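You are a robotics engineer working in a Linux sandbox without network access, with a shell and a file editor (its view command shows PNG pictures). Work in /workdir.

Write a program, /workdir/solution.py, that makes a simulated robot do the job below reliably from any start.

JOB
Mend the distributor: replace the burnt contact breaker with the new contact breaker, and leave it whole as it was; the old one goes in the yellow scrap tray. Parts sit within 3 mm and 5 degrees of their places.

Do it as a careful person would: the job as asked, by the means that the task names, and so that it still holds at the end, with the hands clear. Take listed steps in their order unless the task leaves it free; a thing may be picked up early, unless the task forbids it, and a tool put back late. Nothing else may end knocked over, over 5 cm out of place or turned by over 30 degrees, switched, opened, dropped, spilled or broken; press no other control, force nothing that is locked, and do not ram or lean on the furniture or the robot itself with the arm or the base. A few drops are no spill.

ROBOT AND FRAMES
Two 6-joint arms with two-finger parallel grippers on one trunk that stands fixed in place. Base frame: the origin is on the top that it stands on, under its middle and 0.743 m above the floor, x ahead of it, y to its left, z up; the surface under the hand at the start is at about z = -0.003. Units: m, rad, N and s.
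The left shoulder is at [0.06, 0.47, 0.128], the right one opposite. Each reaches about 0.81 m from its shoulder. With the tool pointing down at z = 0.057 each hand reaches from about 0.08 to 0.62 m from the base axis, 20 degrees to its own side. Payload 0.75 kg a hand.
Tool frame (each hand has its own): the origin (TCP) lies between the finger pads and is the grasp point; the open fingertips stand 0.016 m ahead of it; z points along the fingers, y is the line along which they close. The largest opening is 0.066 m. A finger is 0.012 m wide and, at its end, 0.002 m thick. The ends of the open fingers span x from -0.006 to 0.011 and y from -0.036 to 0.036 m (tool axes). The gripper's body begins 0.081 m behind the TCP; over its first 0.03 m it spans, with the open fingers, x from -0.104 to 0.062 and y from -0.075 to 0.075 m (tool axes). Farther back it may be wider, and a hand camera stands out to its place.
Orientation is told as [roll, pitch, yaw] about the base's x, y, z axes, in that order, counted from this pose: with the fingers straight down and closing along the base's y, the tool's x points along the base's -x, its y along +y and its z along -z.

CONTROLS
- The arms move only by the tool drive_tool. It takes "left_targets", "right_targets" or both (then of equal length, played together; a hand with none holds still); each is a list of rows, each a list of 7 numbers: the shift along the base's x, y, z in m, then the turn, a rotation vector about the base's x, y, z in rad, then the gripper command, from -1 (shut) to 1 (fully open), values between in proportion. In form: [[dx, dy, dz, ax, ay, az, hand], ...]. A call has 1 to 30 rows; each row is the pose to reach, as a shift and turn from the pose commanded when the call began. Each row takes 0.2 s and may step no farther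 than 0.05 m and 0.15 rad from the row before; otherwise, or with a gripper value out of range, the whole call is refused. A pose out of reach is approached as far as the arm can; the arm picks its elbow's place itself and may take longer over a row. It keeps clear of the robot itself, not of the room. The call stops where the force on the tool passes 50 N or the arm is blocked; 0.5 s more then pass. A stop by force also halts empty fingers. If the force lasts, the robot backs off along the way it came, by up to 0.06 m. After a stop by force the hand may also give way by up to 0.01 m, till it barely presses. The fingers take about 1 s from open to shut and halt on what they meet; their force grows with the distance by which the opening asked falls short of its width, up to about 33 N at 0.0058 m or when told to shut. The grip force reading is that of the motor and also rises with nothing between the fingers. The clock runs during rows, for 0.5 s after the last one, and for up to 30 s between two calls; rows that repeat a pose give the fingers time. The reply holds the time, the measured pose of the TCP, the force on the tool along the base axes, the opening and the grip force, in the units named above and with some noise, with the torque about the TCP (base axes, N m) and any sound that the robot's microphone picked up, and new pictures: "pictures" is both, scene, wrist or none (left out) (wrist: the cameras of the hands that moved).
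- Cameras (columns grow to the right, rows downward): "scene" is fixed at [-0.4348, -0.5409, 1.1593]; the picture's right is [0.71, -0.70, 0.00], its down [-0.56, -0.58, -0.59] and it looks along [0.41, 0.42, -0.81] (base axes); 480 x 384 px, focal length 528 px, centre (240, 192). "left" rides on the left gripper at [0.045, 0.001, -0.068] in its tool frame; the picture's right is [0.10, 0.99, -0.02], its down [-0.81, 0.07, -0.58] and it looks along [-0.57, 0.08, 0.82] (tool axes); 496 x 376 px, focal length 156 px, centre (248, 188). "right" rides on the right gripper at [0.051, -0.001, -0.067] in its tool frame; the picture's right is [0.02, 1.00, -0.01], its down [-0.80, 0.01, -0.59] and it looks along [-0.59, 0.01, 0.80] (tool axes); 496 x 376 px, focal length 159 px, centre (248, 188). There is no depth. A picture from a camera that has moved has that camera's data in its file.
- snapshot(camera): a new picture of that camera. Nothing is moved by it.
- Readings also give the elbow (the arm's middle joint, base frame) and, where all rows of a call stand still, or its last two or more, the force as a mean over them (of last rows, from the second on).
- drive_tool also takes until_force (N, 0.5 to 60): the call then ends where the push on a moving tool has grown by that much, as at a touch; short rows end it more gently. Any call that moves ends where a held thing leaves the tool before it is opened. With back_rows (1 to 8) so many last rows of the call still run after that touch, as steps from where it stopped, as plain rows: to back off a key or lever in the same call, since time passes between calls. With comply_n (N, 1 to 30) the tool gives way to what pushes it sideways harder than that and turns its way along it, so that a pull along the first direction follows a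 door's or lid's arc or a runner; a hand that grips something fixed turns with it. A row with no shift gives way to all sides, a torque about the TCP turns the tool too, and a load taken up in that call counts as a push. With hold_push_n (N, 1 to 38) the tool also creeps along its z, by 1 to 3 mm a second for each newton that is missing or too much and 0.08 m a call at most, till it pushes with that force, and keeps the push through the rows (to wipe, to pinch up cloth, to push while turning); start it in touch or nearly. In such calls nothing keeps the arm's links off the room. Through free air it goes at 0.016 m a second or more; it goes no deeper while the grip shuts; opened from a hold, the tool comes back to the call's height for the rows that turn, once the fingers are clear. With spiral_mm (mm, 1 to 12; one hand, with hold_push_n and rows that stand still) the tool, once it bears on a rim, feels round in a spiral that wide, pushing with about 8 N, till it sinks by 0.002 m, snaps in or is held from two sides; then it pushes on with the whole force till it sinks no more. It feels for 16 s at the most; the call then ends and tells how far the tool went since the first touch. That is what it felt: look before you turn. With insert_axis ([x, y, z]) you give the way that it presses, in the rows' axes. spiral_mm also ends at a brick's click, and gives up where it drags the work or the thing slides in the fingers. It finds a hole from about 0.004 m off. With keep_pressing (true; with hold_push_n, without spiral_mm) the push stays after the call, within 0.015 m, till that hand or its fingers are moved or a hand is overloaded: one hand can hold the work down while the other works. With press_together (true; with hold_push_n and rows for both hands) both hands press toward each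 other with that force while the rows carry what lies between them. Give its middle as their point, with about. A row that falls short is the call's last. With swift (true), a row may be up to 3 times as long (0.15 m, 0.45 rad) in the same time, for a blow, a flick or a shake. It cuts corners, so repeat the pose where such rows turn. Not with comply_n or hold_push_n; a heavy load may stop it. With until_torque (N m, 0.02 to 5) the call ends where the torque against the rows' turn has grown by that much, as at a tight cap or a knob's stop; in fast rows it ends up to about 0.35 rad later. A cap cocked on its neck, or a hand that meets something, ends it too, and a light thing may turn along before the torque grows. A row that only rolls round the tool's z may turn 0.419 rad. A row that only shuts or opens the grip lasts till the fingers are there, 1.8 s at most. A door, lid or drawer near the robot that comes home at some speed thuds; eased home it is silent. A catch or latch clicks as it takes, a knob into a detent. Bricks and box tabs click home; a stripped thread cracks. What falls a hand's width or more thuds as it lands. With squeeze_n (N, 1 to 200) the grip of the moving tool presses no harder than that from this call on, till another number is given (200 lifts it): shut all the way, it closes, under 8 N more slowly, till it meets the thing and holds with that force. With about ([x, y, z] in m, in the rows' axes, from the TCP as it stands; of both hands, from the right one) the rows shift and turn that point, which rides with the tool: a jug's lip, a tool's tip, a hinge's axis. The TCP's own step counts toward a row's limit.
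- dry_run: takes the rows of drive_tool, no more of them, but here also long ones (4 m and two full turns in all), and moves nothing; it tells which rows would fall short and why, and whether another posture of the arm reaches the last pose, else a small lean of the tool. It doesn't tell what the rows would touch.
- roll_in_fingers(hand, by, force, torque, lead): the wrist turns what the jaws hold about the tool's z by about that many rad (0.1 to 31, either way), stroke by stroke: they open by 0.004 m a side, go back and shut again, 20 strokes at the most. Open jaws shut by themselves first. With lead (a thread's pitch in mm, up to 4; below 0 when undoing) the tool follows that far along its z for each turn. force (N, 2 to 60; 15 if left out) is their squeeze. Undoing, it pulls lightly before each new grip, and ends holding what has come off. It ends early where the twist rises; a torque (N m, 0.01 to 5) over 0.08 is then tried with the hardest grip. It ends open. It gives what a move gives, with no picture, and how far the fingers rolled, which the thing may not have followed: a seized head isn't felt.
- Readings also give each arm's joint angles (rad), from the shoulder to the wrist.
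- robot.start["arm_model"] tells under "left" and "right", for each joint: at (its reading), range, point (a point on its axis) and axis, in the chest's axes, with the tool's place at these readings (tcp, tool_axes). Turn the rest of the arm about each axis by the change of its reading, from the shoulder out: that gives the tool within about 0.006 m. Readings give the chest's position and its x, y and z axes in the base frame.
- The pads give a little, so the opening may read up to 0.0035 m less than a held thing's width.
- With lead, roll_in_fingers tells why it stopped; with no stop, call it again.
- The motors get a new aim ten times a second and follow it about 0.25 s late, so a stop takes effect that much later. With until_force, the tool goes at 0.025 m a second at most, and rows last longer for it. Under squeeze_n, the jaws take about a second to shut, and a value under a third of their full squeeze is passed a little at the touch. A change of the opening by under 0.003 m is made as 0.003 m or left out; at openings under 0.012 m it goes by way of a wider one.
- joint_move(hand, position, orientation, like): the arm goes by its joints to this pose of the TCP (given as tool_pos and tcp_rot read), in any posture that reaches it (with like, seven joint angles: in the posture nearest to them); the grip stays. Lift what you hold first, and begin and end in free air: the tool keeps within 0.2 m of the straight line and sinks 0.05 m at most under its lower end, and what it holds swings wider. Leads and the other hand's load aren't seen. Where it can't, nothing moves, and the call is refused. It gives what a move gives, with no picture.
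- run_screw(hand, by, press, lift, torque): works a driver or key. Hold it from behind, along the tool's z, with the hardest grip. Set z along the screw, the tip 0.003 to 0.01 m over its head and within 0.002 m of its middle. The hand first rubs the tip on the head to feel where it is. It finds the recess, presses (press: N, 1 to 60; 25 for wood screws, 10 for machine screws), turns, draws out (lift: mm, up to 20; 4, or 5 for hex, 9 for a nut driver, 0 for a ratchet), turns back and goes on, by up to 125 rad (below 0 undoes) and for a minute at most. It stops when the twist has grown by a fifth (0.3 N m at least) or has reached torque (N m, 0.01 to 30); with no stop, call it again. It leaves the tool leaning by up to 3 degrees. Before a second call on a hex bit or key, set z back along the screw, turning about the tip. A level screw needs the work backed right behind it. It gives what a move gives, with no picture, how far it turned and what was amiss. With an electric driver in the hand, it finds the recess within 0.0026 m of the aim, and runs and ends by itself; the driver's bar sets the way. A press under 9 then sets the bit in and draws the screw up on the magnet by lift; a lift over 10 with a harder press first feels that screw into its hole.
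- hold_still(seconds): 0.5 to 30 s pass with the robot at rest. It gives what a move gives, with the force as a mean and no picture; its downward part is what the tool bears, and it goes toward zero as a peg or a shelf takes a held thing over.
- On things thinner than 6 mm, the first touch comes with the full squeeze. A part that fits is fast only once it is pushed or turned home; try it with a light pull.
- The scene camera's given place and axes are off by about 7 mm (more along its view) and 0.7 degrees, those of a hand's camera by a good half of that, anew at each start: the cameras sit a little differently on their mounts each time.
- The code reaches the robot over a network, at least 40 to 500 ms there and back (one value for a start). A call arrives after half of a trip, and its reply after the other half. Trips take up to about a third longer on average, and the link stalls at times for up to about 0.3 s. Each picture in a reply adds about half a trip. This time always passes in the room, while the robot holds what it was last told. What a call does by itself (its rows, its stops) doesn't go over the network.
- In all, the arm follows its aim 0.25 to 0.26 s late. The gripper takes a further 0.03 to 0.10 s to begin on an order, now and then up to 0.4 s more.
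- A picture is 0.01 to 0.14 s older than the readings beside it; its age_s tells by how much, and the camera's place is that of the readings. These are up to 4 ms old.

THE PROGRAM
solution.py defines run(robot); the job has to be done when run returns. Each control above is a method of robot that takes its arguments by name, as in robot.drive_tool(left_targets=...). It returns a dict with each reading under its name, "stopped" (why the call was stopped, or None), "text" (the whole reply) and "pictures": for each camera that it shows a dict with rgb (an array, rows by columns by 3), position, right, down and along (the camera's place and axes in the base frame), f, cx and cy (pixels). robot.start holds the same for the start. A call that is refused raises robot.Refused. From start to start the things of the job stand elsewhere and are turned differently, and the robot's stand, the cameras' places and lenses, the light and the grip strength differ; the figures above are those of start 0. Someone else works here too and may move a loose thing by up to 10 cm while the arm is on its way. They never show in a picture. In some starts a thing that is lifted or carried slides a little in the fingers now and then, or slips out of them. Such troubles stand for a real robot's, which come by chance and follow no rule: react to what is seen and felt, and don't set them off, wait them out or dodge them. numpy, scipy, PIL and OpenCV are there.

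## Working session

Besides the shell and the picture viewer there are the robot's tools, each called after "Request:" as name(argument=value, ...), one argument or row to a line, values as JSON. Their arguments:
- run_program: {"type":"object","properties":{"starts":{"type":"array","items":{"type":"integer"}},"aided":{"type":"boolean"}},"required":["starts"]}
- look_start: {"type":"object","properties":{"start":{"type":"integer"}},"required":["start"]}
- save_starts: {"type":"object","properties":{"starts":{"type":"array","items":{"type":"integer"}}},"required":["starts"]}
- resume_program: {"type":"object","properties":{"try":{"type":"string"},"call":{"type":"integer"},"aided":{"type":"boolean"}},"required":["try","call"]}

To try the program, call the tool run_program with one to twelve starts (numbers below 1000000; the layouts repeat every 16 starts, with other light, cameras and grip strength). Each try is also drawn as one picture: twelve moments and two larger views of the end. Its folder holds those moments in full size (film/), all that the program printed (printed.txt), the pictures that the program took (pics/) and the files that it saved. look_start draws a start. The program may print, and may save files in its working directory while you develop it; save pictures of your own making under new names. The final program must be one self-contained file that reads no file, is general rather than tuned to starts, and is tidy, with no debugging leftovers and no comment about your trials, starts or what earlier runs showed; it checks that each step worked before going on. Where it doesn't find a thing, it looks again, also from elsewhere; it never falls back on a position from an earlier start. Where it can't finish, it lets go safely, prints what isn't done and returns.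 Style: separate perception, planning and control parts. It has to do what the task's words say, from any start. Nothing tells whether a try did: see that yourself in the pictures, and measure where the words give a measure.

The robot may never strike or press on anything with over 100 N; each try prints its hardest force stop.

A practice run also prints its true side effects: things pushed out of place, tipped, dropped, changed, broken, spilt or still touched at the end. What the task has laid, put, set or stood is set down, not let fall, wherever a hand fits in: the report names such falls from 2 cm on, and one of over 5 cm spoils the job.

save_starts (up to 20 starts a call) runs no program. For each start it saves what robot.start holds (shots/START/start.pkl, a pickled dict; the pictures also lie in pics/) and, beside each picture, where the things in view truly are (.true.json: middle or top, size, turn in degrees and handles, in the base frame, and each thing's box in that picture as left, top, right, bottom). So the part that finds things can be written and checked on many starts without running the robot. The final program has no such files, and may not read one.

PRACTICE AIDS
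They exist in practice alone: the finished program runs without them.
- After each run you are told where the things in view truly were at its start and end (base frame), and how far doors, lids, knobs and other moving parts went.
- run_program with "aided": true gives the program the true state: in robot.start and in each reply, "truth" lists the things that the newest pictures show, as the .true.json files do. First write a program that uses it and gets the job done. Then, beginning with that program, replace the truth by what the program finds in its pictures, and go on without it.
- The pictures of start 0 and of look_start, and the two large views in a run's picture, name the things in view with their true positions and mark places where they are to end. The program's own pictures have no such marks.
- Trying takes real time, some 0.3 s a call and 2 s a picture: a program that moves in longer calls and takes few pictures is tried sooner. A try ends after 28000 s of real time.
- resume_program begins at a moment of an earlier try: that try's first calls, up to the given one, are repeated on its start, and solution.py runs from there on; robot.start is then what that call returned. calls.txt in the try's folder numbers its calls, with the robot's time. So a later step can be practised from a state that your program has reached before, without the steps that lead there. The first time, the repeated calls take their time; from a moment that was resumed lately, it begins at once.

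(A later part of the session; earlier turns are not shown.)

```bash
cd /workdir && cat src/50_plan.py
```

```text
# ======================================================================================
# Planning
# ======================================================================================

TRAVEL_GAP = 12 * MM              # kept on fast moves
NEAR_GAPS = 6 * MM, 3 * MM, 1.5 * MM  # kept on slow ones; the lesser only where there is no other way
RUN_UP = 12 * MM                  # straight way that the arm needs to get on its line
MOST_SLANT = 62 * DEG             # of the hand, from pointing straight down

Grip = collections.namedtuple("Grip", "tool hold")  # `tool` is its pose in the part's axes
Way = collections.namedtuple("Way", "hover entry gate end")  # tool poses that lead into a tight place


def straight_path(kin, start, end, pace, swing=0.10):
    """Joint angles that lead the tool along a line, rolling within the wrist's range."""
    ends = kin.tool(start), kin.tool(end)
    count = int(np.ceil(max(1, distance(*ends) / pace, abs(end[5] - start[5]) / swing)))
    while True:
        path = []
        for share in np.linspace(0, 1, count + 1):
            blend = (1 - share) * ends[0] + share * ends[1]
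            along = unit(blend[:3, 2])
            across = unit(np.cross(along, [1, 0, 0]))
            q = kin.joints(pose(blend[:3, 3], np.c_[np.cross(across, along), across, along]))
            q[5] = (1 - share) * start[5] + share * end[5]
            path.append(q)
        tools = [kin.tool(q) for q in path]
        if max(np.linalg.norm(difference(a, b)[3:]) for a, b in zip(tools[1:], tools)) <= swing + 0.01 or count > 200:
            return path[1:]
        count += 1 + count // 4


class Space:
    """The room that an arm has among some things, with its load given in the tool's axes."""

    MAST = robot_mounts(pose())[:2]
    PALM, FOREARM = Thing(PALM, pose()), Thing(FOREARM, pose())

    def __init__(self, kin, floor, things, opening, load=None):
        self.kin, self.floor, self.things, self.load = kin, floor, things, load
        self.points = np.vstack([thing.outline for thing in things])
        self.carried = [jaws(round(opening, 3)), self.PALM] + ([load] if load else [])
        self.guarded = guarded_hand(round(opening, 3)).outline

    def gap(self, tool):
        """Least distance from the things; negative where the pose cannot be taken."""
        if self.kin.margin(tool) < 0.02:
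            return -1
        outlines = [apply(tool, thing.outline) for thing in self.carried]
        if outlines[0][:, 2].min() < self.floor - 2 * MM:
            return -1
        joints = self.kin.joints(tool)
        elbow, _, _, axes = self.kin.chain(joints)
        forearm = pose(elbow, np.c_[np.cross(axes[2], axes[3]), axes[2], axes[3]])
        own = np.vstack([*outlines, apply(forearm, self.FOREARM.outline)])
        in_tool = apply(inverse(tool), self.points)
        return min(outlines[1][:, 2].min() - self.floor, *(thing.gap(own) for thing in self.things),
                   *(thing.gap(in_tool) for thing in self.carried), self._guard_gap(joints))

    def _guard_gap(self, joints):
        """Room left before the robot, which goes by its bare readings, holds the hand off its mast."""
        hand = apply(self.kin.tool(joints - self.kin.offsets), self.guarded)
        return min(thing.gap(hand) for thing in self.MAST) - MM

    def is_free(self, start, end, needed, tight_spots=()):
        """Whether a straight move keeps a gap; away from tight spots, if any are named, a wider one."""
        path = straight_path(self.kin, self.kin.joints(start), self.kin.joints(end), 12 * MM, 0.12)
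        for q in path[::-3] + path[-2::-3] + path[-3::-3]:
            tool = self.kin.tool(q)
            away = min((distance(tool, spot) for spot in tight_spots), default=0)
            if self.gap(tool) < needed + min(0.2 * away, TRAVEL_GAP):
                return False
        return True

    def way_out(self, tool, needed=NEAR_GAPS[0]):
        """The nearest pose with room to travel that a slow, straight move reaches; or None."""
        here = self.gap(tool)
        if here >= TRAVEL_GAP:
            return tool
        directions = [-tool[:3, 2], UP] + [unit(UP + aside * level(angle)) for aside in (0.3, 0.8, 3)
                                           for angle in angles(45 * DEG, np.pi)]
        for length in np.arange(0.008, 0.25, 0.008):
            gaps = [self.gap(shifted(tool, length * direction)) for direction in directions]
            for direction, gap in zip(directions, gaps):
                if gap >= TRAVEL_GAP:
                    return shifted(tool, length * direction)
            directions = [d for d, gap in zip(directions, gaps) if gap >= min(here - 0.5 * MM, needed)]
        return None

    def route(self, start, end):
        """Poses through which to travel to `end`, if need be by way of the resting pose; or None."""
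        if short := self._short_route(start, end):
            return short
        rest = resting_pose(np.sign(self.kin.shoulder[1]))
        there = self._short_route(rest, end)
        back = there and self._short_route(start, rest)
        return back and back + there

    def _short_route(self, start, end):
        """The shortest way with two corners at most; or None."""
        stops = [start, *self._corners(start)], [end, *self._corners(end)]
        pairs = sorted(itertools.product(*(range(len(side)) for side in stops)), key=lambda pair: (
            distance(start, stops[0][pair[0]]) + distance(stops[0][pair[0]], stops[1][pair[1]])
            + distance(stops[1][pair[1]], end) + 0.02 * np.count_nonzero(pair)))
        for tight_spots in ((start, end), ()):
            free = functools.partial(self.is_free, needed=TRAVEL_GAP - 2 * MM, tight_spots=tight_spots)
            reached = functools.cache(lambda side, index: index == 0 or free(stops[side][0], stops[side][index]))
            for a, b in pairs:
                if reached(0, a) and reached(1, b) and free(stops[0][a], stops[1][b]):
                    return stops[0][a:a + bool(a)] + stops[1][b:b + bool(b)] + [end]
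        return None

    def _corners(self, tool):
        """Poses above and round a pose, mostly towards the shoulder; some with the hand straightened."""
        inward = unit((self.kin.shoulder - tool[:3, 3]) * [1, 1, 0])
        corners = [shifted(tool, rise * UP + pull * inward + [ahead, 0, 0]) for rise in (0, 0.025, 0.06, 0.11, 0.17, 0.23)
                   for pull, ahead in ((0, 0), (0.06, 0), (0.14, 0), (0.24, 0.02), (0.05, 0.06), (0.06, -0.02), (0.06, 0.02))]
        corners += [pointing_down(tool[:3, 3] + rise * UP + pull * inward, np.arctan2(-inward[1], -inward[0]))
                    for rise in (0.06, 0.14, 0.22) for pull in (0, 0.1, 0.2)]
        return [corner for corner in corners[1:] if corner[2, 3] < 0.34 and self.kin.margin(corner) > 0.02]

    def viewpoints(self, thing, others, count, least_rise):
        """Tool poses from which the hand's camera sees a thing well, and from different sides."""
        top = np.r_[thing.centre[:2], thing.outline[:, 2].max()]
        tools, sights, worth = [], [], []
        for yaw, back in itertools.product(angles(30 * DEG, np.pi), (0.0, 0.04, 0.10)):
            for rise in least_rise + np.array([0, 0.023, 0.06, 0.11, 0.17]):
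                tool = pointing_down(top + rise * UP - back * level(yaw), yaw)
                if self.gap(tool) >= TRAVEL_GAP:
                    joints = self.kin.joints(tool)
                    camera = Camera(self.kin, joints - self.kin.offsets, FULL_OPENING, self.load)
                    tools.append(tool)
                    sights.append(unit(thing.centre - camera.eye))
                    worth.append(clearness(camera, thing, others) / (1 + 0.15 * joints[5] ** 2))
                    break
        chosen, worth = [], np.array(worth)
        while len(chosen) < count and worth.any():
            best = worth.argmax()
            chosen.append(tools[best])
            worth = worth * np.minimum(np.sum((sights - sights[best]) ** 2, 1), 1)
        return sorted(chosen, key=lambda tool: self.kin.joints(tool)[5])


class Planner:
    """Chooses arms, grips, places and the ways to them."""

    MOST_PLACES = 60  # for putting a part down, that one search thinks through

    def __init__(self, bench, kinematics):
        self.bench, self.kinematics = bench, kinematics
        self.bad_spots, self.bad_tools = [], []  # where putting down and taking have not worked
        self.places_tried = 0

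    def choose_grip(self, part, stages):
        """Arm, grip and way for taking a part, so that it gets to the best of these stages."""
        for stage in stages:
            self.places_tried = 0
            if choice := self.pick(part, part.thing.frame, part.seated, stage):
                return choice
        raise StepFailed(f"no hand gets at the {part.name}")

    def choose_way(self, kin, part, grip, stages):
        """The best of these stages at which a held part can be put down, and the way there."""
        for stage in stages:
            self.places_tried = 0
            if way := first(self.way_down(kin, part, grip, stage, needed) for needed in (*NEAR_GAPS, MM)):
                return stage, way
        raise StepFailed(f"there is no place to put the {part.name}")

    def space(self, kin, opening, load=None, but=None, with_bowl=True):
        return Space(kin, self.bench.floor, self.bench.things(but, with_bowl), opening, load)

    def nearest_arm(self, thing):
        return min(self.kinematics, key=lambda kin: np.linalg.norm(kin.shoulder - thing.centre))

    def opening(self, hold):
        return min((hold.width * self.bench.scale + 2 * hold.play) * MM, FULL_OPENING)

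    def fingertips(self, tool, grip):
        """Height of the lowest point of the open fingers."""
        return (jaws(round(self.opening(grip.hold), 3)).outline @ tool[2, :3]).min() + tool[2, 3]

    # ---- taking ----

    @functools.cache
    def approaches(self, part, at_seat, to_seat):
        """All grips on a part, each with the pose, in the part's axes, in which the tool comes, and its awkwardness.

        A hand that comes canted tips the part square to its pads as it shuts.
        """
        leans = angles(10 * DEG, 0 if at_seat else 10 * DEG if to_seat else np.pi)
        cants = angles(15 * DEG, 0 if at_seat or to_seat else 30 * DEG)
        found = []
        for hold in (hold for hold in part.holds if hold.fits_seat or not (at_seat or to_seat)):
            skews = angles(10 * DEG, 0 if at_seat else hold.skew * DEG)
            for yaw, skew, lean, cant in itertools.product(np.multiply(hold.yaws, DEG), skews, leans, cants):
                wider = hold._replace(play=hold.play + 8 * cant ** 2)
                pads = pointing_down(np.multiply(hold.point, self.bench.scale * MM), yaw + skew)
                hand = pose(axes=rot_y(lean)) @ pose(-PAD_POINT)
                found.append((Grip(pads @ hand, wider), pads @ pose(axes=rotation([cant, 0, 0])) @ hand,
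                              2 * abs(skew) + 3 * abs(cant) - 0.3 * hold.fits_seat))
        return found

    def options(self, part, place, at_seat, stage):
        """Arms, grips and tool poses for taking a part from a place towards a stage, each with its cost."""
        to_seat = stage == Stage.GOAL and not part.scrap
        ground = self.bench.shape(part, place).lowest
        ground += 0.5 * MM if ground < self.bench.floor + 5 * MM else 2.2 * MM
        for grip, approach, awkward in self.approaches(part, at_seat, to_seat):
            if -place[2, :3] @ approach[:3, 2] < np.cos(MOST_SLANT):
                continue
            too_deep = max(ground - self.fingertips(place @ approach, grip), 0)
            tool, grip = shifted(place @ approach, too_deep * UP), Grip(shifted(grip.tool, too_deep * place[2, :3]), grip.hold)
            attitude = self.attitude(part, grip, stage) if too_deep < 4.5 * MM else None
            for kin in (kin for kin in self.kinematics if attitude is not None and kin.margin(tool) > 0.05):
                rolls = 0.2 * abs(kin.joints(tool)[5]) + 0.3 * to_seat * abs(kin.joints(part.seat @ grip.tool)[5])
                slants = 1.5 * slant(tool) + 2 * abs(tool[2, 1]) + 3 * max(slant(tool), slant(attitude @ grip.tool), 40 * DEG)
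                crowded = at_seat and not part.scrap and kin.shoulder[1] * self.bench.tray.thing.position[1] > 0
                behind_shaft = (at_seat or to_seat) and grip.tool[:2, 0] @ part.home[:2] < -1
                failures = sum(np.linalg.norm(difference(tool, bad) / np.repeat([0.02, 0.3], 3)) < 1 for bad in self.bad_tools)
                yield kin, grip, tool, (awkward + rolls + slants + crowded + behind_shaft + 200 * too_deep
                                        + 3 * np.linalg.norm(place[:3, 3] - kin.shoulder) + 0.5 * failures ** 2)

    def pick(self, part, place, at_seat, stage, gaps=NEAR_GAPS, tries=None):
        """Arm, grip and way for taking a part from a place so that it can be put down at a stage; or None."""
        options = sorted(self.options(part, place, at_seat, stage), key=lambda option: option[-1])[:tries]
        outline = self.bench.shape(part, place).outline
        for needed, (kin, grip, tool, _) in sorted(itertools.product(gaps, options),
                                                   key=lambda pair: 6 * MM / pair[0] + pair[1][-1]):
            as_held = tool @ inverse(grip.tool)
            fits = jaws(round(self.opening(grip.hold), 3)).gap(apply(inverse(tool), outline)) > MM
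            way = fits and self.hand_way(kin, part, grip, as_held, at_seat, needed)
            if (way and self.load_way(kin, part, grip, as_held, at_seat, needed)
                    and self.way_down(kin, part, grip, stage, needed)):
                return kin, grip, way
            if self.places_tried > self.MOST_PLACES:
                break
        return None

    # ---- ways into tight places ----

    def hand_way(self, kin, part, grip, place, at_seat, needed):
        """The way of the open hand round a part at a place; or None."""
        end, opening, thing = place @ grip.tool, self.opening(grip.hold), self.bench.shape(part, place)
        points = apply(inverse(end), thing.outline)
        gate = FINGERTIP + 3 * MM - points[np.abs(points[:, 1]) > opening / 2 - (grip.hold.play + 3) * MM, 2].min(initial=FINGERTIP)
        wide = Space(kin, self.bench.floor, [*self.bench.things(part), thing], opening)
        return self._way(self.space(kin, opening, None, part, not at_seat), wide, end, -end[:3, 2], gate, gate + RUN_UP, needed)

    def load_way(self, kin, part, grip, place, at_seat, needed):
        """The way of a held part down to a place; or None."""
        opening, load = self.opening(grip.hold), self.bench.shape(part, inverse(grip.tool))
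        gate = part.gate * self.bench.scale * MM if at_seat else 6 * MM
        return self._way(self.space(kin, opening, None, part, not at_seat), self.space(kin, opening, load, part),
                         place @ grip.tool, UP, gate, max(self.lift(part, place), gate + RUN_UP), needed)

    def lift(self, part, place):
        """How far a part is raised straight up from a place before it goes anywhere else."""
        return max(self.bench.is_on_top(place) * part.lift * self.bench.scale * MM, 18 * MM)

    def pressing_way(self, kin, part):
        """The way of the shut fingers onto the top of a seated part; or None."""
        top = part.thing.to_world([0, 0, part.thing.bounds[1, 2]])
        ends = [pointing_down(top, yaw) @ pose([-PAD_POINT[0], 0, -FINGERTIP]) for yaw in angles(30 * DEG, np.pi)]
        spaces = self.space(kin, 0, with_bowl=False), self.space(kin, 0)
        return first(self._way(*spaces, end, UP, 4 * MM, 4 * MM + RUN_UP, NEAR_GAPS[0])
                     for end in sorted(ends, key=lambda end: abs(kin.joints(end)[5])))

    @staticmethod
    def _way(near, wide, end, outward, gate, entry, needed):
        entry = shifted(end, entry * outward)
        if near.gap(end) < needed or near.gap(entry) < needed or not near.is_free(entry, end, needed):
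            return None
        hover = wide.way_out(entry)
        return None if hover is None else Way(hover, entry, shifted(end, gate * outward), end)

    # ---- putting down ----

    def attitude(self, part, grip, stage):
        """How a part in this grip is turned to put it down at a stage; or None if it cannot be."""
        if stage == Stage.ANYHOW or (stage == Stage.GOAL and part.scrap):
            return resting_on(grip.tool[:3, 2])
        if stage == Stage.GOAL:
            return pose() if grip.hold.fits_seat and slant(grip.tool) < 15 * DEG else None
        sides = unit(np.array({Stage.STANDING: [-UP], Stage.LYING: part.flanks, Stage.OVERTURNED: [UP]}[stage]))
        downs = sides @ grip.tool[:3, :3]  # in the tool's axes
        best = np.argmax(downs[:, 2] - np.abs(downs[:, 1]))
        if downs[best, 2] < np.cos(MOST_SLANT) or abs(downs[best, 1]) > 0.4:
            return None
        palm, own = (np.max(outline @ sides[best]) for outline in (apply(grip.tool, Space.PALM.outline), self.outline(part)))
        return resting_on(sides[best]) if palm < own - NEAR_GAPS[-1] else None

    @functools.cache
    def outline(self, part):
        return self.bench.shape(part, pose()).outline

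    def way_down(self, kin, part, grip, stage, needed):
        """The way of a held part to its goal, or to a free spot from which it can go on; or None."""
        attitude = self.attitude(part, grip, stage)
        if attitude is None:
            return None
        if stage == Stage.GOAL and not part.scrap:
            return self.load_way(kin, part, grip, part.seat, True, needed)
        if stage == Stage.GOAL:
            spots = [self.bench.tray.thing.position + TRAY_FLOOR * MM * UP]
        else:
            spots = itertools.islice(self._free_spots(part, np.multiply(part.depot, [1, np.sign(kin.shoulder[1])])), 12)
        for spot in spots:
            for place in self._places(kin, self.bench.shape(part, attitude), grip, spot):
                way = self.load_way(kin, part, grip, place, False, needed)
                if way and (stage in (Stage.GOAL, Stage.ANYHOW) or self._leads_on(part, place, stage)):
                    return way
                if self.places_tried > self.MOST_PLACES:
                    return None
        return None

    def _leads_on(self, part, place, stage):
        self.places_tried += 1
        return self.pick(part, place, False, Stage(stage - 1), NEAR_GAPS[-1:], 24)

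    def _places(self, kin, shape, grip, spot):
        """Poses of a shape, turned about the vertical, at a spot that the arm reaches; the easiest first."""
        lowest = min(shape.lowest, self.fingertips(shape.frame @ grip.tool, grip))
        foot = shifted(shape.frame, -np.r_[shape.centre[:2], lowest])
        places = [pose(spot, rot_z(turn)) @ foot for turn in angles(30 * DEG, np.pi)]
        return sorted((place for place in places if kin.margin(place @ grip.tool) > 0.1),
                      key=lambda place: np.abs(kin.joints(place @ grip.tool)[[3, 5]]).sum())

    def _free_spots(self, part, wish):
        """Spots with room round them, those near `wish` first."""
        radius = max(np.ptp(self.bench.shape(part, pose()).outline[:, 0]) / 2, 0.02)
        grid = np.array(list(itertools.product(np.arange(radius - 0.01, 0.22, 0.005), np.arange(-0.29, 0.295, 0.005))))
        room = np.full(len(grid), np.inf)
        for thing in self.bench.things(part):
            sides = ConvexHull(thing.outline[:, :2]).equations
            room = np.minimum(room, (grid @ sides[:, :2].T + sides[:, 2]).max(1) - radius)
        for spot in self.bad_spots:
            room[np.linalg.norm(grid - spot[:2], axis=1) < 2 * radius] = 0
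        merit = 15 * np.minimum(room, 0.035) - np.linalg.norm(grid - wish, axis=1)
        while (room > 0.012).any():
            spot = grid[np.argmax(np.where(room > 0.012, merit, -np.inf))]
            yield np.r_[spot, self.bench.floor]
            room[np.linalg.norm(grid - spot, axis=1) < 0.035] = 0


def first(candidates):
    return next(filter(None, candidates), None)


def resting_pose(side):
    return pointing_down([0.2, side * 0.40, 0.31], 0)


def survey_poses(side):
    """Poses from which an arm sees its half of the bench, with every joint taking part."""
    poses = [(.20, .30, .31, -0.6, 0, -.3), (.16, .20, .31, 0.4, -.3, 0), (.20, .10, .31, 0, -.2, .25),
             (.14, .08, .28, -0.8, -.4, -.2), (.12, .14, .26, -1.6, 0, 0), (.15, .12, .25, -2.5, -.2, .1),
             (.14, .05, .24, -1.2, -.2, 0), (.13, .04, .24, 0, -.15, -.3), (.13, .10, .24, 1.0, .1, 0),
             (.08, .20, .24, 0, 0, 0), (.06, .24, .14, -0.6, -.4, -.3), (.04, .24, .09, -1.2, 0, 0),
             (.10, .24, .08, -1.9, -.2, .1), (.10, .24, .20, -1.0, .3, -.2), (.10, .28, .30, -0.5, 0, 0)]
    return [pointing_down([x, side * y, z], side * yaw, [side * roll, pitch, 0]) for x, y, z, yaw, roll, pitch in poses]
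```

```bash
cd /workdir && cat src/15_shapes.py; cat devjob.py; cat build.py
```

```text
# ======================================================================================
# Shapes of the parts and of the fingers, in millimetres
# ======================================================================================

EDGE_SPACING = 1.0
FAR = 45 * MM
SKIN = 0.15  # rays may graze a solid this deeply without being hidden by it


def line_samples(a, b):
    """Points along a straight edge, with its direction."""
    length = np.linalg.norm(b - a)
    samples = np.empty((int(length / EDGE_SPACING), 6))
    samples[:, :3] = a + np.outer((np.arange(len(samples)) + 0.5) / max(len(samples), 1), b - a)
    samples[:, 3:] = (b - a) / max(length, 1e-9)
    return samples


class Round:
    """An upright cylinder or cone, perhaps with a bore, or with a mouth in its underside."""

    def __init__(self, paint, radius, low, high, at=(0, 0), top_radius=None, bore=0, mouth=0, covered=False):
        self.paint, self.low, self.high, self.bore = paint, low, high, bore
        self.at = np.array(at, float)
        self.radii = radius, top_radius or radius
        self.flare = (self.radii[1] - radius) / (high - low)
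        rims = [(self.radii[1], high), (bore, high)] * (not covered) + [(radius, low), (mouth or bore, low)] * (high - low > 1)
        self.samples = np.vstack([self.rim(*rim) for rim in rims])

    def rim(self, radius, height):
        angle = np.linspace(0, 2 * np.pi, int(2 * np.pi * radius / EDGE_SPACING), endpoint=False)
        c, s = np.cos(angle), np.sin(angle)
        return np.c_[self.at + radius * np.c_[c, s], np.full(len(c), height), -s, c, 0 * c]

    def edges(self, eye):
        found = [self.samples]
        towards = eye[:2] - self.at
        cosine = (self.radii[0] + self.flare * (eye[2] - self.low)) / max(np.hypot(*towards), 1e-6)
        for side in (-1, 1) if abs(cosine) < 1 else ():
            angle = np.arctan2(towards[1], towards[0]) + side * np.arccos(cosine)
            out = np.array([np.cos(angle), np.sin(angle)])
            found.append(line_samples(np.append(self.at + self.radii[0] * out, self.low),
                                      np.append(self.at + self.radii[1] * out, self.high)))
        return np.vstack(found)

    def _crossings(self, eye, rays, radius):
        start = eye[:2] - self.at
        a, b = np.sum(rays[:, :2] ** 2, 1) + 1e-12, rays[:, :2] @ start
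        half = np.sqrt(np.maximum(b * b - a * (start @ start - radius ** 2), 0))
        return (-b - half) / a, (half - b) / a

    def entry(self, eye, rays):
        """Multiple of each ray at which it enters the solid; infinite where it misses."""
        near, far = self._crossings(eye, rays, min(self.radii) - SKIN)
        ends = (np.array([[self.low + SKIN], [self.high - SKIN]]) - eye[2]) / (rays[:, 2] + 1e-12)
        enter, leave = np.maximum(near, ends.min(0)), np.minimum(far, ends.max(0))
        if self.bore:
            near, far = self._crossings(eye, rays, self.bore + SKIN)
            enter = np.where((near < enter) & (enter < far), far, enter)
        return np.where((enter < leave) & (leave > 0), enter, np.inf)

    def distance(self, points):
        radius = np.hypot(*(points[:, :2] - self.at).T)
        out = (radius - np.interp(points[:, 2], (self.low, self.high), self.radii)) / np.hypot(1, self.flare)
        out = np.maximum(out, self.bore - radius) if self.bore else out
        over = np.maximum(points[:, 2] - self.high, self.low - points[:, 2])
        return np.where((out > 0) & (over > 0), np.hypot(out, over), np.maximum(out, over))


class Loft:
    """A convex solid between two outlines with matching corners."""

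    def __init__(self, paint, first, second):
        self.paint = paint
        first, second = np.array(first, float), np.array(second, float)
        self.planes = np.unique(ConvexHull(np.vstack([first, second])).equations.round(6), axis=0)
        pairs = [*zip(first, np.roll(first, 1, 0)), *zip(second, np.roll(second, 1, 0)), *zip(first, second)]
        self.samples = np.vstack([line_samples(a, b) for a, b in pairs])

    def edges(self, eye):
        return self.samples

    def entry(self, eye, rays):
        slope = rays @ self.planes[:, :3].T + 1e-12
        reach = -(self.planes[:, :3] @ eye + self.planes[:, 3] + SKIN) / slope
        enter = np.where(slope < 0, reach, -np.inf).max(1)
        leave = np.where(slope > 0, reach, np.inf).min(1)
        return np.where((enter < leave) & (leave > 0), enter, np.inf)

    def distance(self, points):
        return (self.planes[:, :3] @ points.T + self.planes[:, 3:]).max(0)


def block(paint, x, y, z):
    corners = [(x[0], y[0]), (x[1], y[0]), (x[1], y[1]), (x[0], y[1])]
    return Loft(paint, *([(*corner, level) for corner in corners] for level in z))


class Thing:
    """Solids at a pose, with a size factor."""

    def __init__(self, solids, frame, scale=1.0):
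        self.solids, self.frame, self.scale = solids, frame, scale

    @property
    def position(self):
        return self.frame[:3, 3]

    def at(self, frame):
        return Thing(self.solids, frame, self.scale)

    def to_world(self, points):
        return apply(self.frame, np.asarray(points, float) * self.scale * MM)

    def to_local(self, points):
        return apply(inverse(self.frame), points) / (self.scale * MM)

    def entries(self, eye, points):
        """For each solid, the share of the way from the eye to each point at which it is met."""
        eye = self.to_local(eye)
        rays = self.to_local(points) - eye
        return np.array([solid.entry(eye, rays) for solid in self.solids])

    def gap(self, points):
        """Distance to the nearest of the points, or FAR if it is more than that."""
        local = self.to_local(points)
        local = local[np.all((local > self.bounds[0] - FAR / MM) & (local < self.bounds[1] + FAR / MM), 1)]
        if len(local) == 0:
            return FAR
        return min(FAR, *(solid.distance(local).min() * self.scale * MM for solid in self.solids))

    def outline(self):
        """Points along all edges, some millimetres apart."""
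        return self.to_world(np.vstack([solid.samples[::3, :3] for solid in self.solids]))

    def bounds(self):
        """Lowest and highest coordinates, in the thing's own axes and units."""
        local = self.to_local(self.outline)
        return np.array([local.min(0), local.max(0)])

    def ball(self):
        """Centre and radius of a sphere round the thing."""
        centre = self.to_world(self.bounds.mean(0))
        return centre, np.linalg.norm(self.outline - centre, axis=1).max()

    @property
    def centre(self):
        return self.ball[0]

    @property
    def centroid(self):
        grid = np.array(list(itertools.product(*np.linspace(*self.bounds, 16).T)))
        return self.to_world(grid[np.min([solid.distance(grid) for solid in self.solids], 0) < 0].mean(0))

    @property
    def lowest(self):
        return self.outline[:, 2].min()

    def offset_from(self, other):
        """How far any of its points lies from that of the same thing at another pose."""
        return np.linalg.norm(self.outline - other.outline, axis=1).max()

    def turned(self, turn, about=None):
        """The thing turned by a rotation vector about a point, by default its centre."""
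        about = self.centre if about is None else about
        return self.at(pose(about, rotation(turn)) @ shifted(self.frame, -about))

    def visible_edges(self, view, others=()):
        """Points on the edges that this view shows, and the edges' directions."""
        samples = np.vstack([solid.edges(self.to_local(view.eye)) for solid in self.solids])
        points, directions = self.to_world(samples[:, :3]), samples[:, 3:] @ self.frame[:3, :3].T
        shown = view.sees(points, (self, *others))
        return points[shown], directions[shown]

    def visible_surface(self, view, others=(), across=30):
        """Points spread evenly over what this view shows of the thing, and their paints."""
        centre, radius = self.ball
        along = unit(centre - view.eye)
        right = unit(np.cross(view.camera[:3, 1], along))
        steps = np.linspace(-1.1, 1.1, across) * radius
        aims = (centre + steps[:, None, None] * right + steps[:, None] * np.cross(along, right)).reshape(-1, 3)
        entries = self.entries(view.eye, aims)
        hit = np.isfinite(entries.min(0))
        points = view.eye + (aims[hit] - view.eye) * entries.min(0)[hit, None]
        paints = np.array([PAINTS.index(solid.paint) for solid in self.solids])[entries.argmin(0)[hit]]
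        shown = view.sees(points, others)
        return points[shown], paints[shown]


def breaker(lever, frame, eye):
    """Two tubes and the web between them, with the spring on one side and the heel on the other."""
    return [Round(lever, 5.4, 0, 16.1, (-8, 0), bore=3.1), Round(frame, 4.4, 0, 15.6, (7.6, 0), bore=2, covered=True),
            Round(eye, 4.4, 15.6, 16.1, (7.6, 0), bore=2), block(frame, (-3.5, 4.5), (-4.2, 3.8), (0, 15.3)),
            block(lever, (-6, 6.6), (-5.8, -4.6), (3, 12.8)), block(lever, (-3, 0.4), (3, 5.8), (4.3, 11.5))]


PAINTS = ["red", "yellow", "black", "light", "steel"]
TOWERS = [((0, 0), 77.4)] + [((13.7 * a, 13.7 * b), 70.0) for a in (-1, 1) for b in (-1, 1)]
CAP = ([Round("red", 35.8, 0, 31.5, mouth=33.3), Round("red", 27.1, 31.5, 54.8)]
       + [Round("red", 5.9, 54.8, top - 0.8, at) for at, top in TOWERS]
       + [Round("yellow", 3.7, top - 0.8, top, at) for at, top in TOWERS])
ROTOR = [Round("black", 10.8, 0, 18.7), block("black", (8, 19.3), (-3.8, 3.8), (10.4, 18.7)),
         block("yellow", (-2.3, 22.1), (-2.7, 2.7), (18.7, 19.6))]
SHIELD = [Round("light", 27.5, 0, 20.4, bore=25.3, covered=True), Round("light", 27.5, 20.4, 21.3, bore=8.7)]
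BREAKER = breaker("red", "steel", "light")
BURNT = breaker("black", "black", "black")
BODY = [Round("light", 35.8, -6.2, -0.2), Round("light", 32.5, -0.2, 2.8), Round("light", 31.4, 6.6, 7, bore=28.6),
        Round("yellow", 28.6, 3.0, 3.4), Round("light", 7.3, 3.4, 28.2), Round("light", 5.5, 28.2, 39.1),
        Round("light", 5.5, 39.1, 40.5, top_radius=4.5)]
BODY_HEIGHT = 87.4  # from the bench up to the cap's seat
PEDESTAL = [Round("light", 34, -20, -6.2), block("red", (-23, 23), (-23, 23), (-82, -20))]
FOOT_PLATE = [block("red", (-53, 53), (-42, 42), (-BODY_HEIGHT, -80))]
VACUUM_CAN = [Round("light", 6, 30, 48), Round("light", 6, 47, 53, top_radius=20.5), Round("light", 20.5, 53, 58),
              Round("light", 20.5, 58, 69, top_radius=4), Round("light", 2.5, 69, 81)]
TRAY_HEIGHT, TRAY_FLOOR, TRAY_WALL = 25, 4, 5


def stand_under(cap):
    """Foot plate, pedestal and vacuum can of the distributor on which this cap sits."""
    can = cap.frame @ pose(-23 * cap.scale * MM * UP, rot_y(-np.pi / 2))
    return [Thing(solids, frame, cap.scale)
            for solids, frame in ((FOOT_PLATE, cap.frame), (PEDESTAL, cap.frame), (VACUUM_CAN, can))]


def tray(length, width):
    x, y, z = np.array([-length, length]) / 2, np.array([-width, width]) / 2, (0, TRAY_HEIGHT)
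    return ([block("yellow", x, y, (-1, 0))]
            + [block("yellow", (end, end - np.sign(end) * TRAY_WALL), y, z) for end in x]
            + [block("yellow", x, (end, end - np.sign(end) * TRAY_WALL), z) for end in y])


MAST_FOOT = [Round("light", 50, 0, 45)]
ARM_FOOT = [block("black", (-100, 165), (-107, 107), (-20, 8)), Round("black", 98, 8, 80, (60, 0)),
            block("black", (-100, 20), (-90, 90), (8, 80))]


def robot_mounts(base):
    """The mast between the arms, and the arms' feet."""
    return [Thing([Round("black", 55, -12, 0), *MAST_FOOT, Round("black", 44, 45, 57), Round("black", 34, 57, 94)], base),
            Thing([Round("light", 19, low, low + 25) for low in range(0, 300, 25)], base @ pose(0.09 * UP, rot_y(-18 * DEG))),
            *(Thing(ARM_FOOT, base @ pose([0, y, 0])) for y in (-0.47, 0.47))]


FULL_OPENING = 0.066
FINGER_SEEN = [[(8.3, 15, 1.0), (-1.4, 15, 1.0), (-11.5, -56, 14), (25.3, -43, 11.5)],  # x, z, thickness
               [(25.3, -43, 11.5), (-11.5, -56, 14), (-11, -75, 30), (27, -75, 30), (34, -54, 24), (33, -49, 18)]]
FINGER_HULL = [[(9, 15.5, 2), (-3, 15.5, 2), (-24, -52, 25), (31, -52, 25)],
               [(31, -52, 25), (-24, -52, 25), (-24, -77, 25), (31, -77, 25)]]


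def finger(outline, side, opening):
    inner = opening / MM / 2
    return Loft("black", [(x, side * inner, z) for x, z, _ in outline],
                [(x, side * (inner + thickness), z) for x, z, thickness in outline])


@functools.lru_cache
def fingers(opening):
    """The fingers as they look, in the tool's axes."""
    return Thing([finger(outline, side, opening) for outline in FINGER_SEEN for side in (-1, 1)], pose())


@functools.lru_cache
def jaws(opening):
    """The room that the fingers take, in the tool's axes."""
    return Thing([finger(outline, side, opening) for outline in FINGER_HULL for side in (-1, 1)], pose())


PALM = [block("black", (-21, 21), (-75, 75), (-97, -77)), block("black", (-28, 28), (-28, 28), (-130, -97)),
        block("black", (-111, -28), (-24, 24), (-133, -97)), block("black", (36, 62), (-12, 12), (-90, -66)),
        Round("black", 40, -235, -130)]
FOREARM = [Round("black", 30, low, low + 30) for low in range(0, 300, 60)]
PAD_POINT = np.array([3.4, 0, 9]) * MM  # where the pads hold a thing, in the tool's axes
FINGERTIP = 15.5 * MM


@functools.lru_cache
def guarded_hand(opening):
    """The padded hand that the robot keeps off its own body, in the tool's axes."""
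    outline = [(12, 10, 8), (-7, 10, 8), (-30, -52, 34), (33, -52, 34)]
    rail = block("black", (-23, 23), (-84, 84), (-100, -73))
    return Thing([finger(outline, -1, opening), finger(outline, 1, opening), rail, *PALM[1:]], pose())


"""dev only: logging and checkpoints round prog"""
import sys,pickle,time,os,functools
import prog
from prog import *
from dev import wrap_run
R=None
NAMES={'cap':'distributor cap','rotor arm':'rotor arm','dust shield':'dust shield','burnt breaker':'burnt contact breaker','new breaker':'contact breaker','scrap tray':'scrap tray'}
def desc(t): return 'None' if t is None else '%s yaw %.1f tilt %.1f'%(t.position/MM,heading(t.frame)/DEG,tilt(t.frame)/DEG)
def tdesc(T): return '%s yaw %.0f lean %.0f'%(T[:3,3]/MM,heading(T)/DEG,180-tilt(T)/DEG)
def tru(part):
    t=R.truth.get(NAMES[part.name])
    return '' if t is None else 'TRUE %s yaw %s tilt %s'%(np.r_[t['centre'][:2],t['foot_top_z'][0]]/MM,t.get('yaw'),t.get('tilt'))
def after(cls,name):
    def deco(fn):
        old=getattr(cls,name)
        @functools.wraps(old)
        def new(*a,**k):
            t=time.process_time(); r=old(*a,**k)
            try: fn(r,time.process_time()-t,*a,**k)
            except Exception as e: print('hook error',name,repr(e))
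            return r
        setattr(cls,name,new)
    return deco
def before(cls,name):
    def deco(fn):
        old=getattr(cls,name)
        @functools.wraps(old)
        def new(*a,**k):
            fn(*a,**k); return old(*a,**k)
        setattr(cls,name,new)
    return deco
def P(*a): print('#%d'%R.n,*a)
trace=[]
@after(Arm,'_note')
def _(r,t,s,reply): trace.append((s.tool,s.force.copy(),s.opening))
def traced(name):
    old=getattr(Arm,name)
    def new(s,*a,**k):
        i=len(trace); T0=s.tool; r='exc'
        try: r=old(s,*a,**k); return r
        finally:
            if len(trace)>i:
                if name=='creep':
                    T=a[0]; ah=direction(T,T0); d=difference(s.tool,T)
                    P('   creep',s.hand[0],'->',r,'dir',ah,'miss',d[:3]/MM,d[3:]/DEG,' '.join('%.1f/%.0f'%(difference(T,x)[:3]@ah/MM,-f@ah) for x,f,w in trace[i:]))
                else: P('  ',name,s.hand[0],'clicked',s.clicked,' '.join('%.1f/%.0f'%((x[2,3]-T0[2,3])/MM,f[2]) for x,f,w in trace[i:]),'side',(s.tool-T0)[:2,3]/MM)
    setattr(Arm,name,new)
for n in('creep','press','relax'): traced(n)
@after(Arm,'travel')
def _(r,t,s,T):
    if R.job.bench: P('   travel',s.hand[0],tdesc(T),'miss',difference(s.tool,T)[:3]/MM)
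@after(Arm,'grip')
def _(r,t,s,w,**k): P('   grip %.1f -> %.1f'%(w/MM,s.opening/MM),k)
@after(prog,'settle')
def _(r,t,g,v,*a): P('     settle',len(v),'views',desc(r[0]),'score %.2f cpu %.1f'%(r[1],t))
@after(Bench,'measure')
def _(r,t,s,part,views): P('  measure',part.name,r,desc(part.thing),tru(part))
@after(Bench,'spot_tray')
def _(r,t,s,views): P('  spot tray',desc(s.tray.thing),tru(s.tray))
@after(Bench,'spot_breaker')
def _(r,t,s,views): P('  spot breaker',desc(s.breaker.thing),tru(s.breaker))
@after(Bench,'suspects')
def _(r,t,s,part,views): P('  suspects',part.name,len(views),'views',[(g.position/MM).round().astype(int).tolist() for g in r],tru(part))
@after(Bench,'_fit_fallen')
def _(r,t,s,part,views): P('  fallen',part.name,len(views),'views',desc(r[0]),'c',r[0].centre/MM,'score %.2f cpu %.0f'%(r[1],t))
@after(Bench,'seems_gone')
def _(r,t,s,part,views):
    if r: P('  seems_gone',part.name,tru(part))
@after(Bench,'has_moved')
def _(r,t,s,part,view): P('  has_moved',part.name,r,tru(part))
@after(Bench,'set_distributor')
def _(r,t,s,cap): P('  distributor',desc(cap),'s %.3f'%cap.scale,tru(s.cap))
@after(prog,'fit_in_hand')
def _(r,t,th,v,*o,**k):
    d=difference(inverse(v.tool)@r[0].frame,inverse(v.tool)@th.frame); P('  in hand: moved',d[:3]/MM,d[3:]/DEG,'score %.2f'%r[1],desc(r[0]),tru(R.job.held),'w %.1f'%(v.opening/MM))
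@after(Planner,'choose_grip')
def _(r,t,s,part,o): P('  choose_grip',part.name,'L' if r[0].shoulder[1]>0 else 'R','w',r[1].hold.width,tdesc(r[2].end),'cpu %.1f'%t)
@after(Job,'choose_way')
def _(r,t,s,o): P('  choose_way',r[0].name,tdesc(r[1].end),'cpu %.1f'%t)
@after(Job,'sits_right')
def _(r,t,s,part):
    d=difference(part.thing.frame,part.seat); P('  sits_right',part.name,r,d[:3]/MM,d[3:]/DEG,tru(part))
def save(job,name):
    for a in job.arms: a.robot=None
    pickle.dump(job,open('ck_%d_%s.pkl'%(R.n,name),'wb'))
    for a in job.arms: a.robot=R
def make(ck=None,first=0,last=99,hook=None):
    @wrap_run
    def run(robot):
        global R; R=robot
        old=Job.steps
        if ck: robot.start=pickle.load(open('/workdir/runs/018_start0/log.pk','rb'))[3]
        def steps(s):
            R.job=s
            if ck:
                s.__dict__.update(pickle.load(open('/workdir/runs/'+ck,'rb')).__dict__)
                for a in s.arms: a.robot=R
            def mk(i,name,fn):
                def f():
                    P('=====',i,name,'t=%.0f'%R.t)
                    if i: save(s,'s%d'%i)
                    if hook: hook(s,i)
                    fn()
                return name,f
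            return [mk(i,*x) for i,x in enumerate(old(s))][first:last+1]
        Job.steps=steps; said=[]
        def pr(*a): said.append('#%d '%R.n+' '.join(map(str,a))); P('!!!!',*a)
        prog.print=pr
        prog.run(robot)
        save(R.job,'s99')
        return ' | '.join(said)[-700:]+' calls %d t %.0f'%(R.n,R.t)
    return run
import glob
open('/workdir/prog.py','w').write(''.join(open(f).read() for f in sorted(glob.glob('/workdir/src/*.py'))).rstrip('\n')+'\n')
```

```bash
cd /workdir && cat src/20_calib.py | head -120; cat src/40_find.py
```

```text
# ======================================================================================
# Perception: pictures and self-calibration
# ======================================================================================

class Camera:
    """A hand's camera at certain joint readings; what the hand holds is given in the tool's axes."""

    def __init__(self, kin, read_joints, opening, load=None):
        self.kin, self.read_joints, self.opening, self.load = kin, read_joints, opening, load
        self.focal, self.centre, self.size = kin.lens
        self.locate()

    def locate(self):
        """Take the camera's and the tool's pose from the present calibration."""
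        self.camera = self.kin.camera(self.read_joints)
        self.tool = self.kin.tool(self.read_joints + self.kin.offsets)
        self.eye = self.camera[:3, 3]
        self.hand = [thing.at(self.tool @ thing.frame) for thing in (fingers(self.opening), self.load) if thing]

    def project(self, points):
        local = (np.asarray(points) - self.eye) @ self.camera[:3, :3]
        return local[..., :2] / np.maximum(local[..., 2:], 1e-3) * self.focal + self.centre

    def contains(self, points, border=4):
        pixels = self.project(points)
        ahead = (np.asarray(points) - self.eye) @ self.camera[:3, 2] > 0.01
        return ahead & np.all((pixels > border) & (pixels < self.size - 1 - border), -1)

    def sees(self, points, things):
        """Which points lie in the picture and behind none of the things."""
        shown = self.contains(points)
        for thing in things:
            centre, radius = thing.ball
            rays = points - self.eye
            share = np.clip(rays @ (centre - self.eye) / np.sum(rays ** 2, 1), 0, 1)
            near = shown & (np.linalg.norm(self.eye + share[:, None] * rays - centre, axis=1) < radius)
            if near.any():
                shown[near] = thing.entries(self.eye, points[near]).min(0) > 1
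        return shown


class View(Camera):
    """A picture of a hand's camera."""

    def __init__(self, kin, picture, opening, load=None):
        super().__init__(kin, kin.joints(read_camera(picture) @ inverse(kin.nominal_mount)), opening, load)
        self.rgb = np.ascontiguousarray(picture["rgb"], dtype=np.uint8)

    def mask(self, things):
        """Pixels in which these things show."""
        mask = np.zeros(self.rgb.shape[:2], np.uint8)
        for thing in things:
            for solid in thing.solids:
                points = thing.to_world(solid.samples[:, :3])
                points = points[(points - self.eye) @ self.camera[:3, 2] > 0.005]
                if len(points):
                    cv2.fillConvexPoly(mask, cv2.convexHull(np.int32(self.project(points).round())), 1)
        return mask > 0

    def sample(self, image, points, shifts):
        """Values of an image of this view where the points show, a row for each shift of them."""
        local, moved = np.float32((points - self.eye) @ self.camera[:3, :3]), np.float32(shifts @ self.camera[:3, :3])
        x, y, z = local.T[:, None] + moved.T[..., None]
        zoom, (column, row) = np.float32(self.focal) / np.maximum(z, 1e-3), np.float32(self.centre)
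        return cv2.remap(image, x * zoom + column, y * zoom + row, cv2.INTER_LINEAR, borderMode=cv2.BORDER_REPLICATE)

    def colours(self, pixels):
        """Interpolated colours at an array of rows by columns of pixel positions."""
        pixels = pixels.astype(np.float32)
        return cv2.remap(self.smooth, pixels[..., 0], pixels[..., 1], cv2.INTER_CUBIC,
                         borderMode=cv2.BORDER_REPLICATE)

    def smooth(self):
        return cv2.GaussianBlur(self.rgb.astype(np.float32), (0, 0), 0.6)

    def hand_mask(self):
        return self.mask(self.hand)

    def edge_field(self):
        """Products xx, xy and yy of the unit normals of the picture's clear edges."""
        dx, dy = (cv2.Sobel(self.smooth, -1, *order, scale=1 / 8) for order in ((1, 0), (0, 1)))
        field = np.stack([(dx * dx).sum(2), (dx * dy).sum(2), (dy * dy).sum(2)], -1)
        power = field[..., 0] + field[..., 2]
        return cv2.GaussianBlur(field / (ndimage.maximum_filter(power, 5) + FAINT_EDGE ** 2)[..., None], (0, 0), 0.5)


class Calibrator:
    """Bundle adjustment of encoder offsets and camera mounts on natural features."""

    PRIOR = np.r_[np.array([0.7, 0.7, 0.7, 2.5, 2.5, 2.5]) * DEG, [4 * MM] * 3, [0.4 * DEG] * 3]
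    JITTER = np.r_[[0.15 * MM] * 3, [0.02 * DEG] * 3]
    PIXEL_NOISE = 0.3

    def __init__(self, kinematics):
        self.kinematics = list(kinematics)
        self.sift = cv2.SIFT_create(nfeatures=900, contrastThreshold=0.012, enable_precise_upscale=True)
        self.views, self.features, self.links = [], [], []
        self.cloud = np.zeros((0, 3))

    def add(self, view):
        """Match a new picture against all earlier ones."""
        grey = cv2.cvtColor(view.rgb, cv2.COLOR_RGB2GRAY)
        keys, descriptors = self.sift.detectAndCompute(grey, np.uint8(~ndimage.binary_dilation(view.hand_mask, iterations=12)))
        if len(keys) < 20:
            return
        spots = (np.array([key.pt for key in keys]) - view.centre) / view.focal
        descriptors = np.sqrt(descriptors / descriptors.sum(1, keepdims=True))
        for index, (old_spots, old_descriptors) in enumerate(self.features):
            new, old = self._match(descriptors, old_descriptors)
            if len(new) < 18:
                continue
            _, good = cv2.findEssentialMat(spots[new], old_spots[old], np.eye(3),
                                           cv2.RANSAC, 0.99, 0.8 / view.focal, 200)
            if good is not None and good.sum() >= 16:
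                good = good.ravel() > 0
                self.links += [((len(self.views), a), (index, b)) for a, b in zip(new[good], old[good])]
        self.views.append(view)
# ======================================================================================
# Perception: finding things
# ======================================================================================

class TopView:
    """The colours of the working area on one level, from sight lines that pass the known things."""

    CELL = 2 * MM

    def __init__(self, views, height, things=()):
        x, y = np.meshgrid(np.arange(-0.08, 0.36, self.CELL), np.arange(-0.45, 0.45, self.CELL), indexing="ij")
        self.points = np.stack([x, y, np.full_like(x, height)], -1)
        scores, tints, count = (np.zeros((*x.shape, depth)) for depth in (len(PAINTS), 3, 1))
        for view in views:
            pixels, sight = view.project(self.points), self.points - view.eye
            covered = ndimage.binary_dilation(view.mask([*things, *view.hand]), iterations=2)
            shown = ((-sight[..., 2] > 0.4 * np.linalg.norm(sight, axis=-1)) & view.contains(self.points)
                     & (look_up(np.uint8(covered), pixels) == 0))
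            if shown.any():
                colours = view.colours(pixels)[shown]
                backdrop = np.median(colours, 0)
                scores[shown] += paint_scores(colours, backdrop)
                tints[shown] += log_colours(colours) - log_colours(backdrop)
                count[shown] += 1
        self.scores, self.tints = (scores - 0.5) / (count + 0.5), tints / np.maximum(count, 1)
        self.certainty = np.minimum(count / 4, 1)

    def _blurred(self, image, width):
        return cv2.GaussianBlur(image, (0, 0), width / self.CELL).reshape(image.shape)

    def _peaks(self, score, spacing, least):
        peaks = (score == ndimage.maximum_filter(score, int(2 * spacing / self.CELL))) & (score > least)
        return list(self.points[peaks][np.argsort(-score[peaks])])

    def spots(self, paint, radius):
        """Middles of the patches of this paint, the clearest first."""
        return self._peaks(self._blurred(self.scores[..., PAINTS.index(paint)], radius / 2), 2 * radius, -0.7)

    def new_spots(self, earlier, radius):
        """Middles of the patches that an earlier top view does not show, the clearest first."""
        change, certainty = self.tints - earlier.tints, self.certainty
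        change -= self._blurred(change * certainty, 2 * radius) / self._blurred(certainty + 1e-6, 2 * radius)
        change -= change.mean(-1, keepdims=True) / 2  # shadows come and go
        score = self._blurred(np.linalg.norm(change * certainty, axis=-1), radius / 3)
        return self._peaks(score, 1.25 * radius, 0.1)

    def largest_patch(self, paint):
        labels, _ = ndimage.label(ndimage.binary_opening(self.scores[..., PAINTS.index(paint)] > 0.4, iterations=2))
        sizes = np.bincount(labels.ravel())[1:]
        return self.points[labels == 1 + sizes.argmax()] if len(sizes) else np.zeros((0, 3))


def turns_of(thing, span, step=15 * DEG, about=None):
    """The thing turned about the vertical, by up to `span` either way."""
    return [thing.turned(UP * angle, thing.position if about is None else about) for angle in angles(step, span)]


def settle(guesses, views, others, shift, rise):
    """Fit a resting thing that is near one of the guesses; also gives its score."""
    matcher = Matcher(guesses[0], views, others)
    fits = []
    for rough in matcher.best(guesses, level_lattice(2 * MM, shift), 3, with_edges=False):
        turn = 10 * DEG if len(guesses) > 1 else 0
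        near, = matcher.best(turns_of(rough, turn, 5 * DEG), level_lattice(0.8 * MM, min(shift, 4 * MM)))
        fits.append(fit_edges(near, views, leeway(2, rise / MM, 0, 0.4 * turn / DEG), others)[0])
    scores = [matcher.score(fit) for fit in fits]
    return fits[np.argmax(scores)], max(scores)


def attitudes(period, step):
    """Orientations all round, for a thing that looks the same after a turn of `period` about its axis."""
    return [rot_z(azimuth) @ rot_y(tip) @ rot_z(spin - azimuth) for tip in np.linspace(0, np.pi, 1 + round(np.pi / step))
            for azimuth in np.linspace(0, 2 * np.pi, max(1, round(2 * np.pi * np.sin(tip) / step)), endpoint=False)
            for spin in np.linspace(0, period, max(1, round(period / step)), endpoint=False)]


def fit_tumbled(guess, period, views, others, floor):
    """Fit a thing that lies any way up somewhere near a guess; also gives how much it explains."""
    centre, radius = guess.centroid, guess.ball[1]
    rough, matcher = (TumbleMatcher(guess, views, others, floor, blur) for blur in (radius / 25, 0))
    centred = pose(-apply(inverse(guess.frame), centre))

    def all_round(middle, step):
        return [guess.at(pose(middle, axes) @ centred) for axes in attitudes(period, step)]

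    def refined(thing):
        near, = rough.best([thing], lattice(radius / 20, *radius / 7 * np.eye(3)))
        return fit_edges(near, views, leeway(3, 3, 10, 10), others, (3, 2.5, 2, 1.5, 1, 1))[0]

    wide, narrow = lattice(radius / 6, *np.diag([30, 30, 24]) * MM), lattice(radius / 10, *radius / 5.1 * np.eye(3))
    middle = np.median([blob.centroid for blob in rough.best(all_round(centre, 90 * DEG), wide, 3)], 0)
    starts = rough.best(all_round(middle, 22.5 * DEG), narrow, 16) + rough.best(turns_of(guess, period / 2), narrow, 2)
    best = max(map(refined, starts), key=matcher.score)
    for _ in range(4):
        turns = [angle * DEG * axis for axis in best.frame[:3, :3].T for angle in (-12, 12, 180)]
        best, last = max([best, *(refined(best.turned(turn)) for turn in turns)], key=matcher.score), best
        if matcher.score(best) < matcher.score(last) + 0.01:
            break
    return best, matcher.score(best)


def fit_in_hand(thing, view, others, is_round):
    """Fit a held thing, which may have slid and turned between the pads; also gives its score."""
    axes, pads = view.tool[:3, :3], apply(view.tool, PAD_POINT)
    shifts = lattice(0.8 * MM, 8 * MM * axes[:, 0], 8 * MM * axes[:, 2])
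    turns = [5 * DEG * (swing * axes[:, 1] + spin * thing.frame[:3, 2])
             for swing in (0, -1, 1) for spin in ((0,) if is_round else (0, -1, 1, -2, 2))]
    matcher = Matcher(thing, [view], others, paint_weight=0.25)

    def fitted(start, swing):
        spread = np.r_[np.array([0.7, 0.4, 0.5]) * MM, np.array([swing, swing, 0 if is_round else 2]) * DEG, 0]
        return fit_edges(start, [view], spread, others, axes=axes)[0]

    def merit(fit):
        return matcher.score(fit) - 0.02 * fit.offset_from(thing) / MM

    best = fitted(thing, 0.3)
    for _ in range(6):
        starts = matcher.best([best.turned(turn, pads) for turn in turns], shifts, 3)
        rival = max((fitted(start, 1.0) for start in starts), key=merit)
        if merit(rival) < merit(best) + 0.05:
            break
        best = rival
    return best, matcher.score(best)


def clearness(camera, thing, others):
    """How large and how completely a camera sees a thing."""
    shown, _ = thing.visible_surface(camera, [*others, *camera.hand], 14)
    return len(shown) ** 2 / np.sum((thing.centre - camera.eye) ** 2)


def clearest_views(views, thing, others, count):
    worth = np.array([clearness(view, thing, others) for view in views])
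    return [views[index] for index in np.argsort(-worth)[:count] if worth[index] > 0]


def find_seated_cap(views):
    """The cap on the distributor, with its x axis pointing away from the vacuum can."""
    for spot in TopView(views, 1.5 * BODY_HEIGHT * MM).spots("red", 0.03)[:3]:
        guesses = [Thing(CAP, pose([*spot[:2], BODY_HEIGHT * scale * MM], rot_z(turn * DEG)), scale)
                   for scale in np.arange(0.96, 1.21, 0.04) for turn in range(0, 90, 15)]
        middling = guesses[len(guesses) // 2]
        matcher = Matcher(middling, clearest_views(views, middling, (), 6), paint_weight=0.5)
        fits = []
        for rough in matcher.best(guesses, lattice(3 * MM, *15 * MM * np.eye(3)), 3):
            near, = matcher.best(turns_of(rough, 8 * DEG, 4 * DEG), lattice(MM, *2 * MM * np.eye(3)))
            fits.append(fit_edges(near, views, leeway(4, 4, 0, 5, 0.03), reaches=(3, 2, 2, 1.5, 1, 1, 1))[0])
        cap = max(fits, key=matcher.score)
        if matcher.score(cap) > 1.2:
            return max((cap.turned(UP * quarter * np.pi / 2, cap.position) for quarter in range(4)),
                       key=lambda turned: stand_score(turned, views))
    raise StepFailed("the distributor is not in sight")


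def stand_score(cap, views):
    """How well the views show the distributor's foot and vacuum can where this cap has them."""
    plate, pedestal, can = stand_under(cap)
    return sum(Matcher(thing, clearest_views(views, thing, others, 5), others).score(thing)
               for thing, others in ((plate, [cap, pedestal, can]), (can, [cap, pedestal])))


def find_mast(views, others):
    """Where the robot's own mast stands as the calibrated arms see it."""
    foot = Thing(MAST_FOOT, pose())
    near = clearest_views(views, foot, others, 10)
    foot, = Matcher(foot, near, others).best([foot], lattice(1.5 * MM, *np.diag([12, 12, 4]) * MM))
    return fit_edges(foot, near, leeway(3, 2, 0, 0), others)[0].frame


def find_leaflet(cloud, floor):
    """A wedge behind the board on which most of the cloud's points lie."""
    points = cloud[(cloud[:, 2] > floor + 0.02) & (cloud[:, 2] < 0.4) & (np.hypot(cloud[:, 0] - 0.2, cloud[:, 1]) < 0.45)]
    if len(points) < 30:
        raise StepFailed("the leaflet's stand is not in sight")
    a, b, c = points[np.random.default_rng(0).integers(len(points), size=(3, 300))]
    normals = unit(np.cross(b - a, c - a) + 1e-9)
    level = np.abs(normals @ points.T - np.sum(normals * a, 1)[:, None]) < 4 * MM
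    board = points[level[level.sum(1).argmax()]]
    normal = np.linalg.svd(board - board.mean(0), full_matrices=False)[2][2]
    normal *= np.sign(normal[0])
    frame = pose([*board.mean(0)[:2], floor], rot_z(np.arctan2(normal[1], normal[0])))
    local = apply(inverse(frame), board) / MM
    top, slope = local[:, 2].max() + 20, -normal[2] / np.hypot(*normal[:2])
    foot, ridge = slope * (np.array([0, top]) - local[:, 2].mean())
    profile = [(foot, 0), (ridge, top), (ridge + 60, top), (ridge + 60, 0)]
    ends = local[:, 1].min() - 35, local[:, 1].max() + 35
    return Thing([Loft("light", *([(x, end, z) for x, z in profile] for end in ends))], frame)


def find_tray(views, floor, things):
    """The yellow tray, or None."""
    patch = TopView(views, floor + TRAY_HEIGHT * MM, things).largest_patch("yellow")
    if len(patch) * TopView.CELL ** 2 < 0.06 ** 2:
        return None
    middle, sides, angle = cv2.minAreaRect(np.float32(patch[:, :2] / MM))
    rough = Thing(tray(*sides), pose([*np.multiply(middle, MM), floor], rot_z(angle * DEG)))
    return fit_edges(rough, clearest_views(views, rough, things, 6), leeway(3, 0, 0, 3, 0.03), things, (3, 2, 1.5, 1))[0]
```

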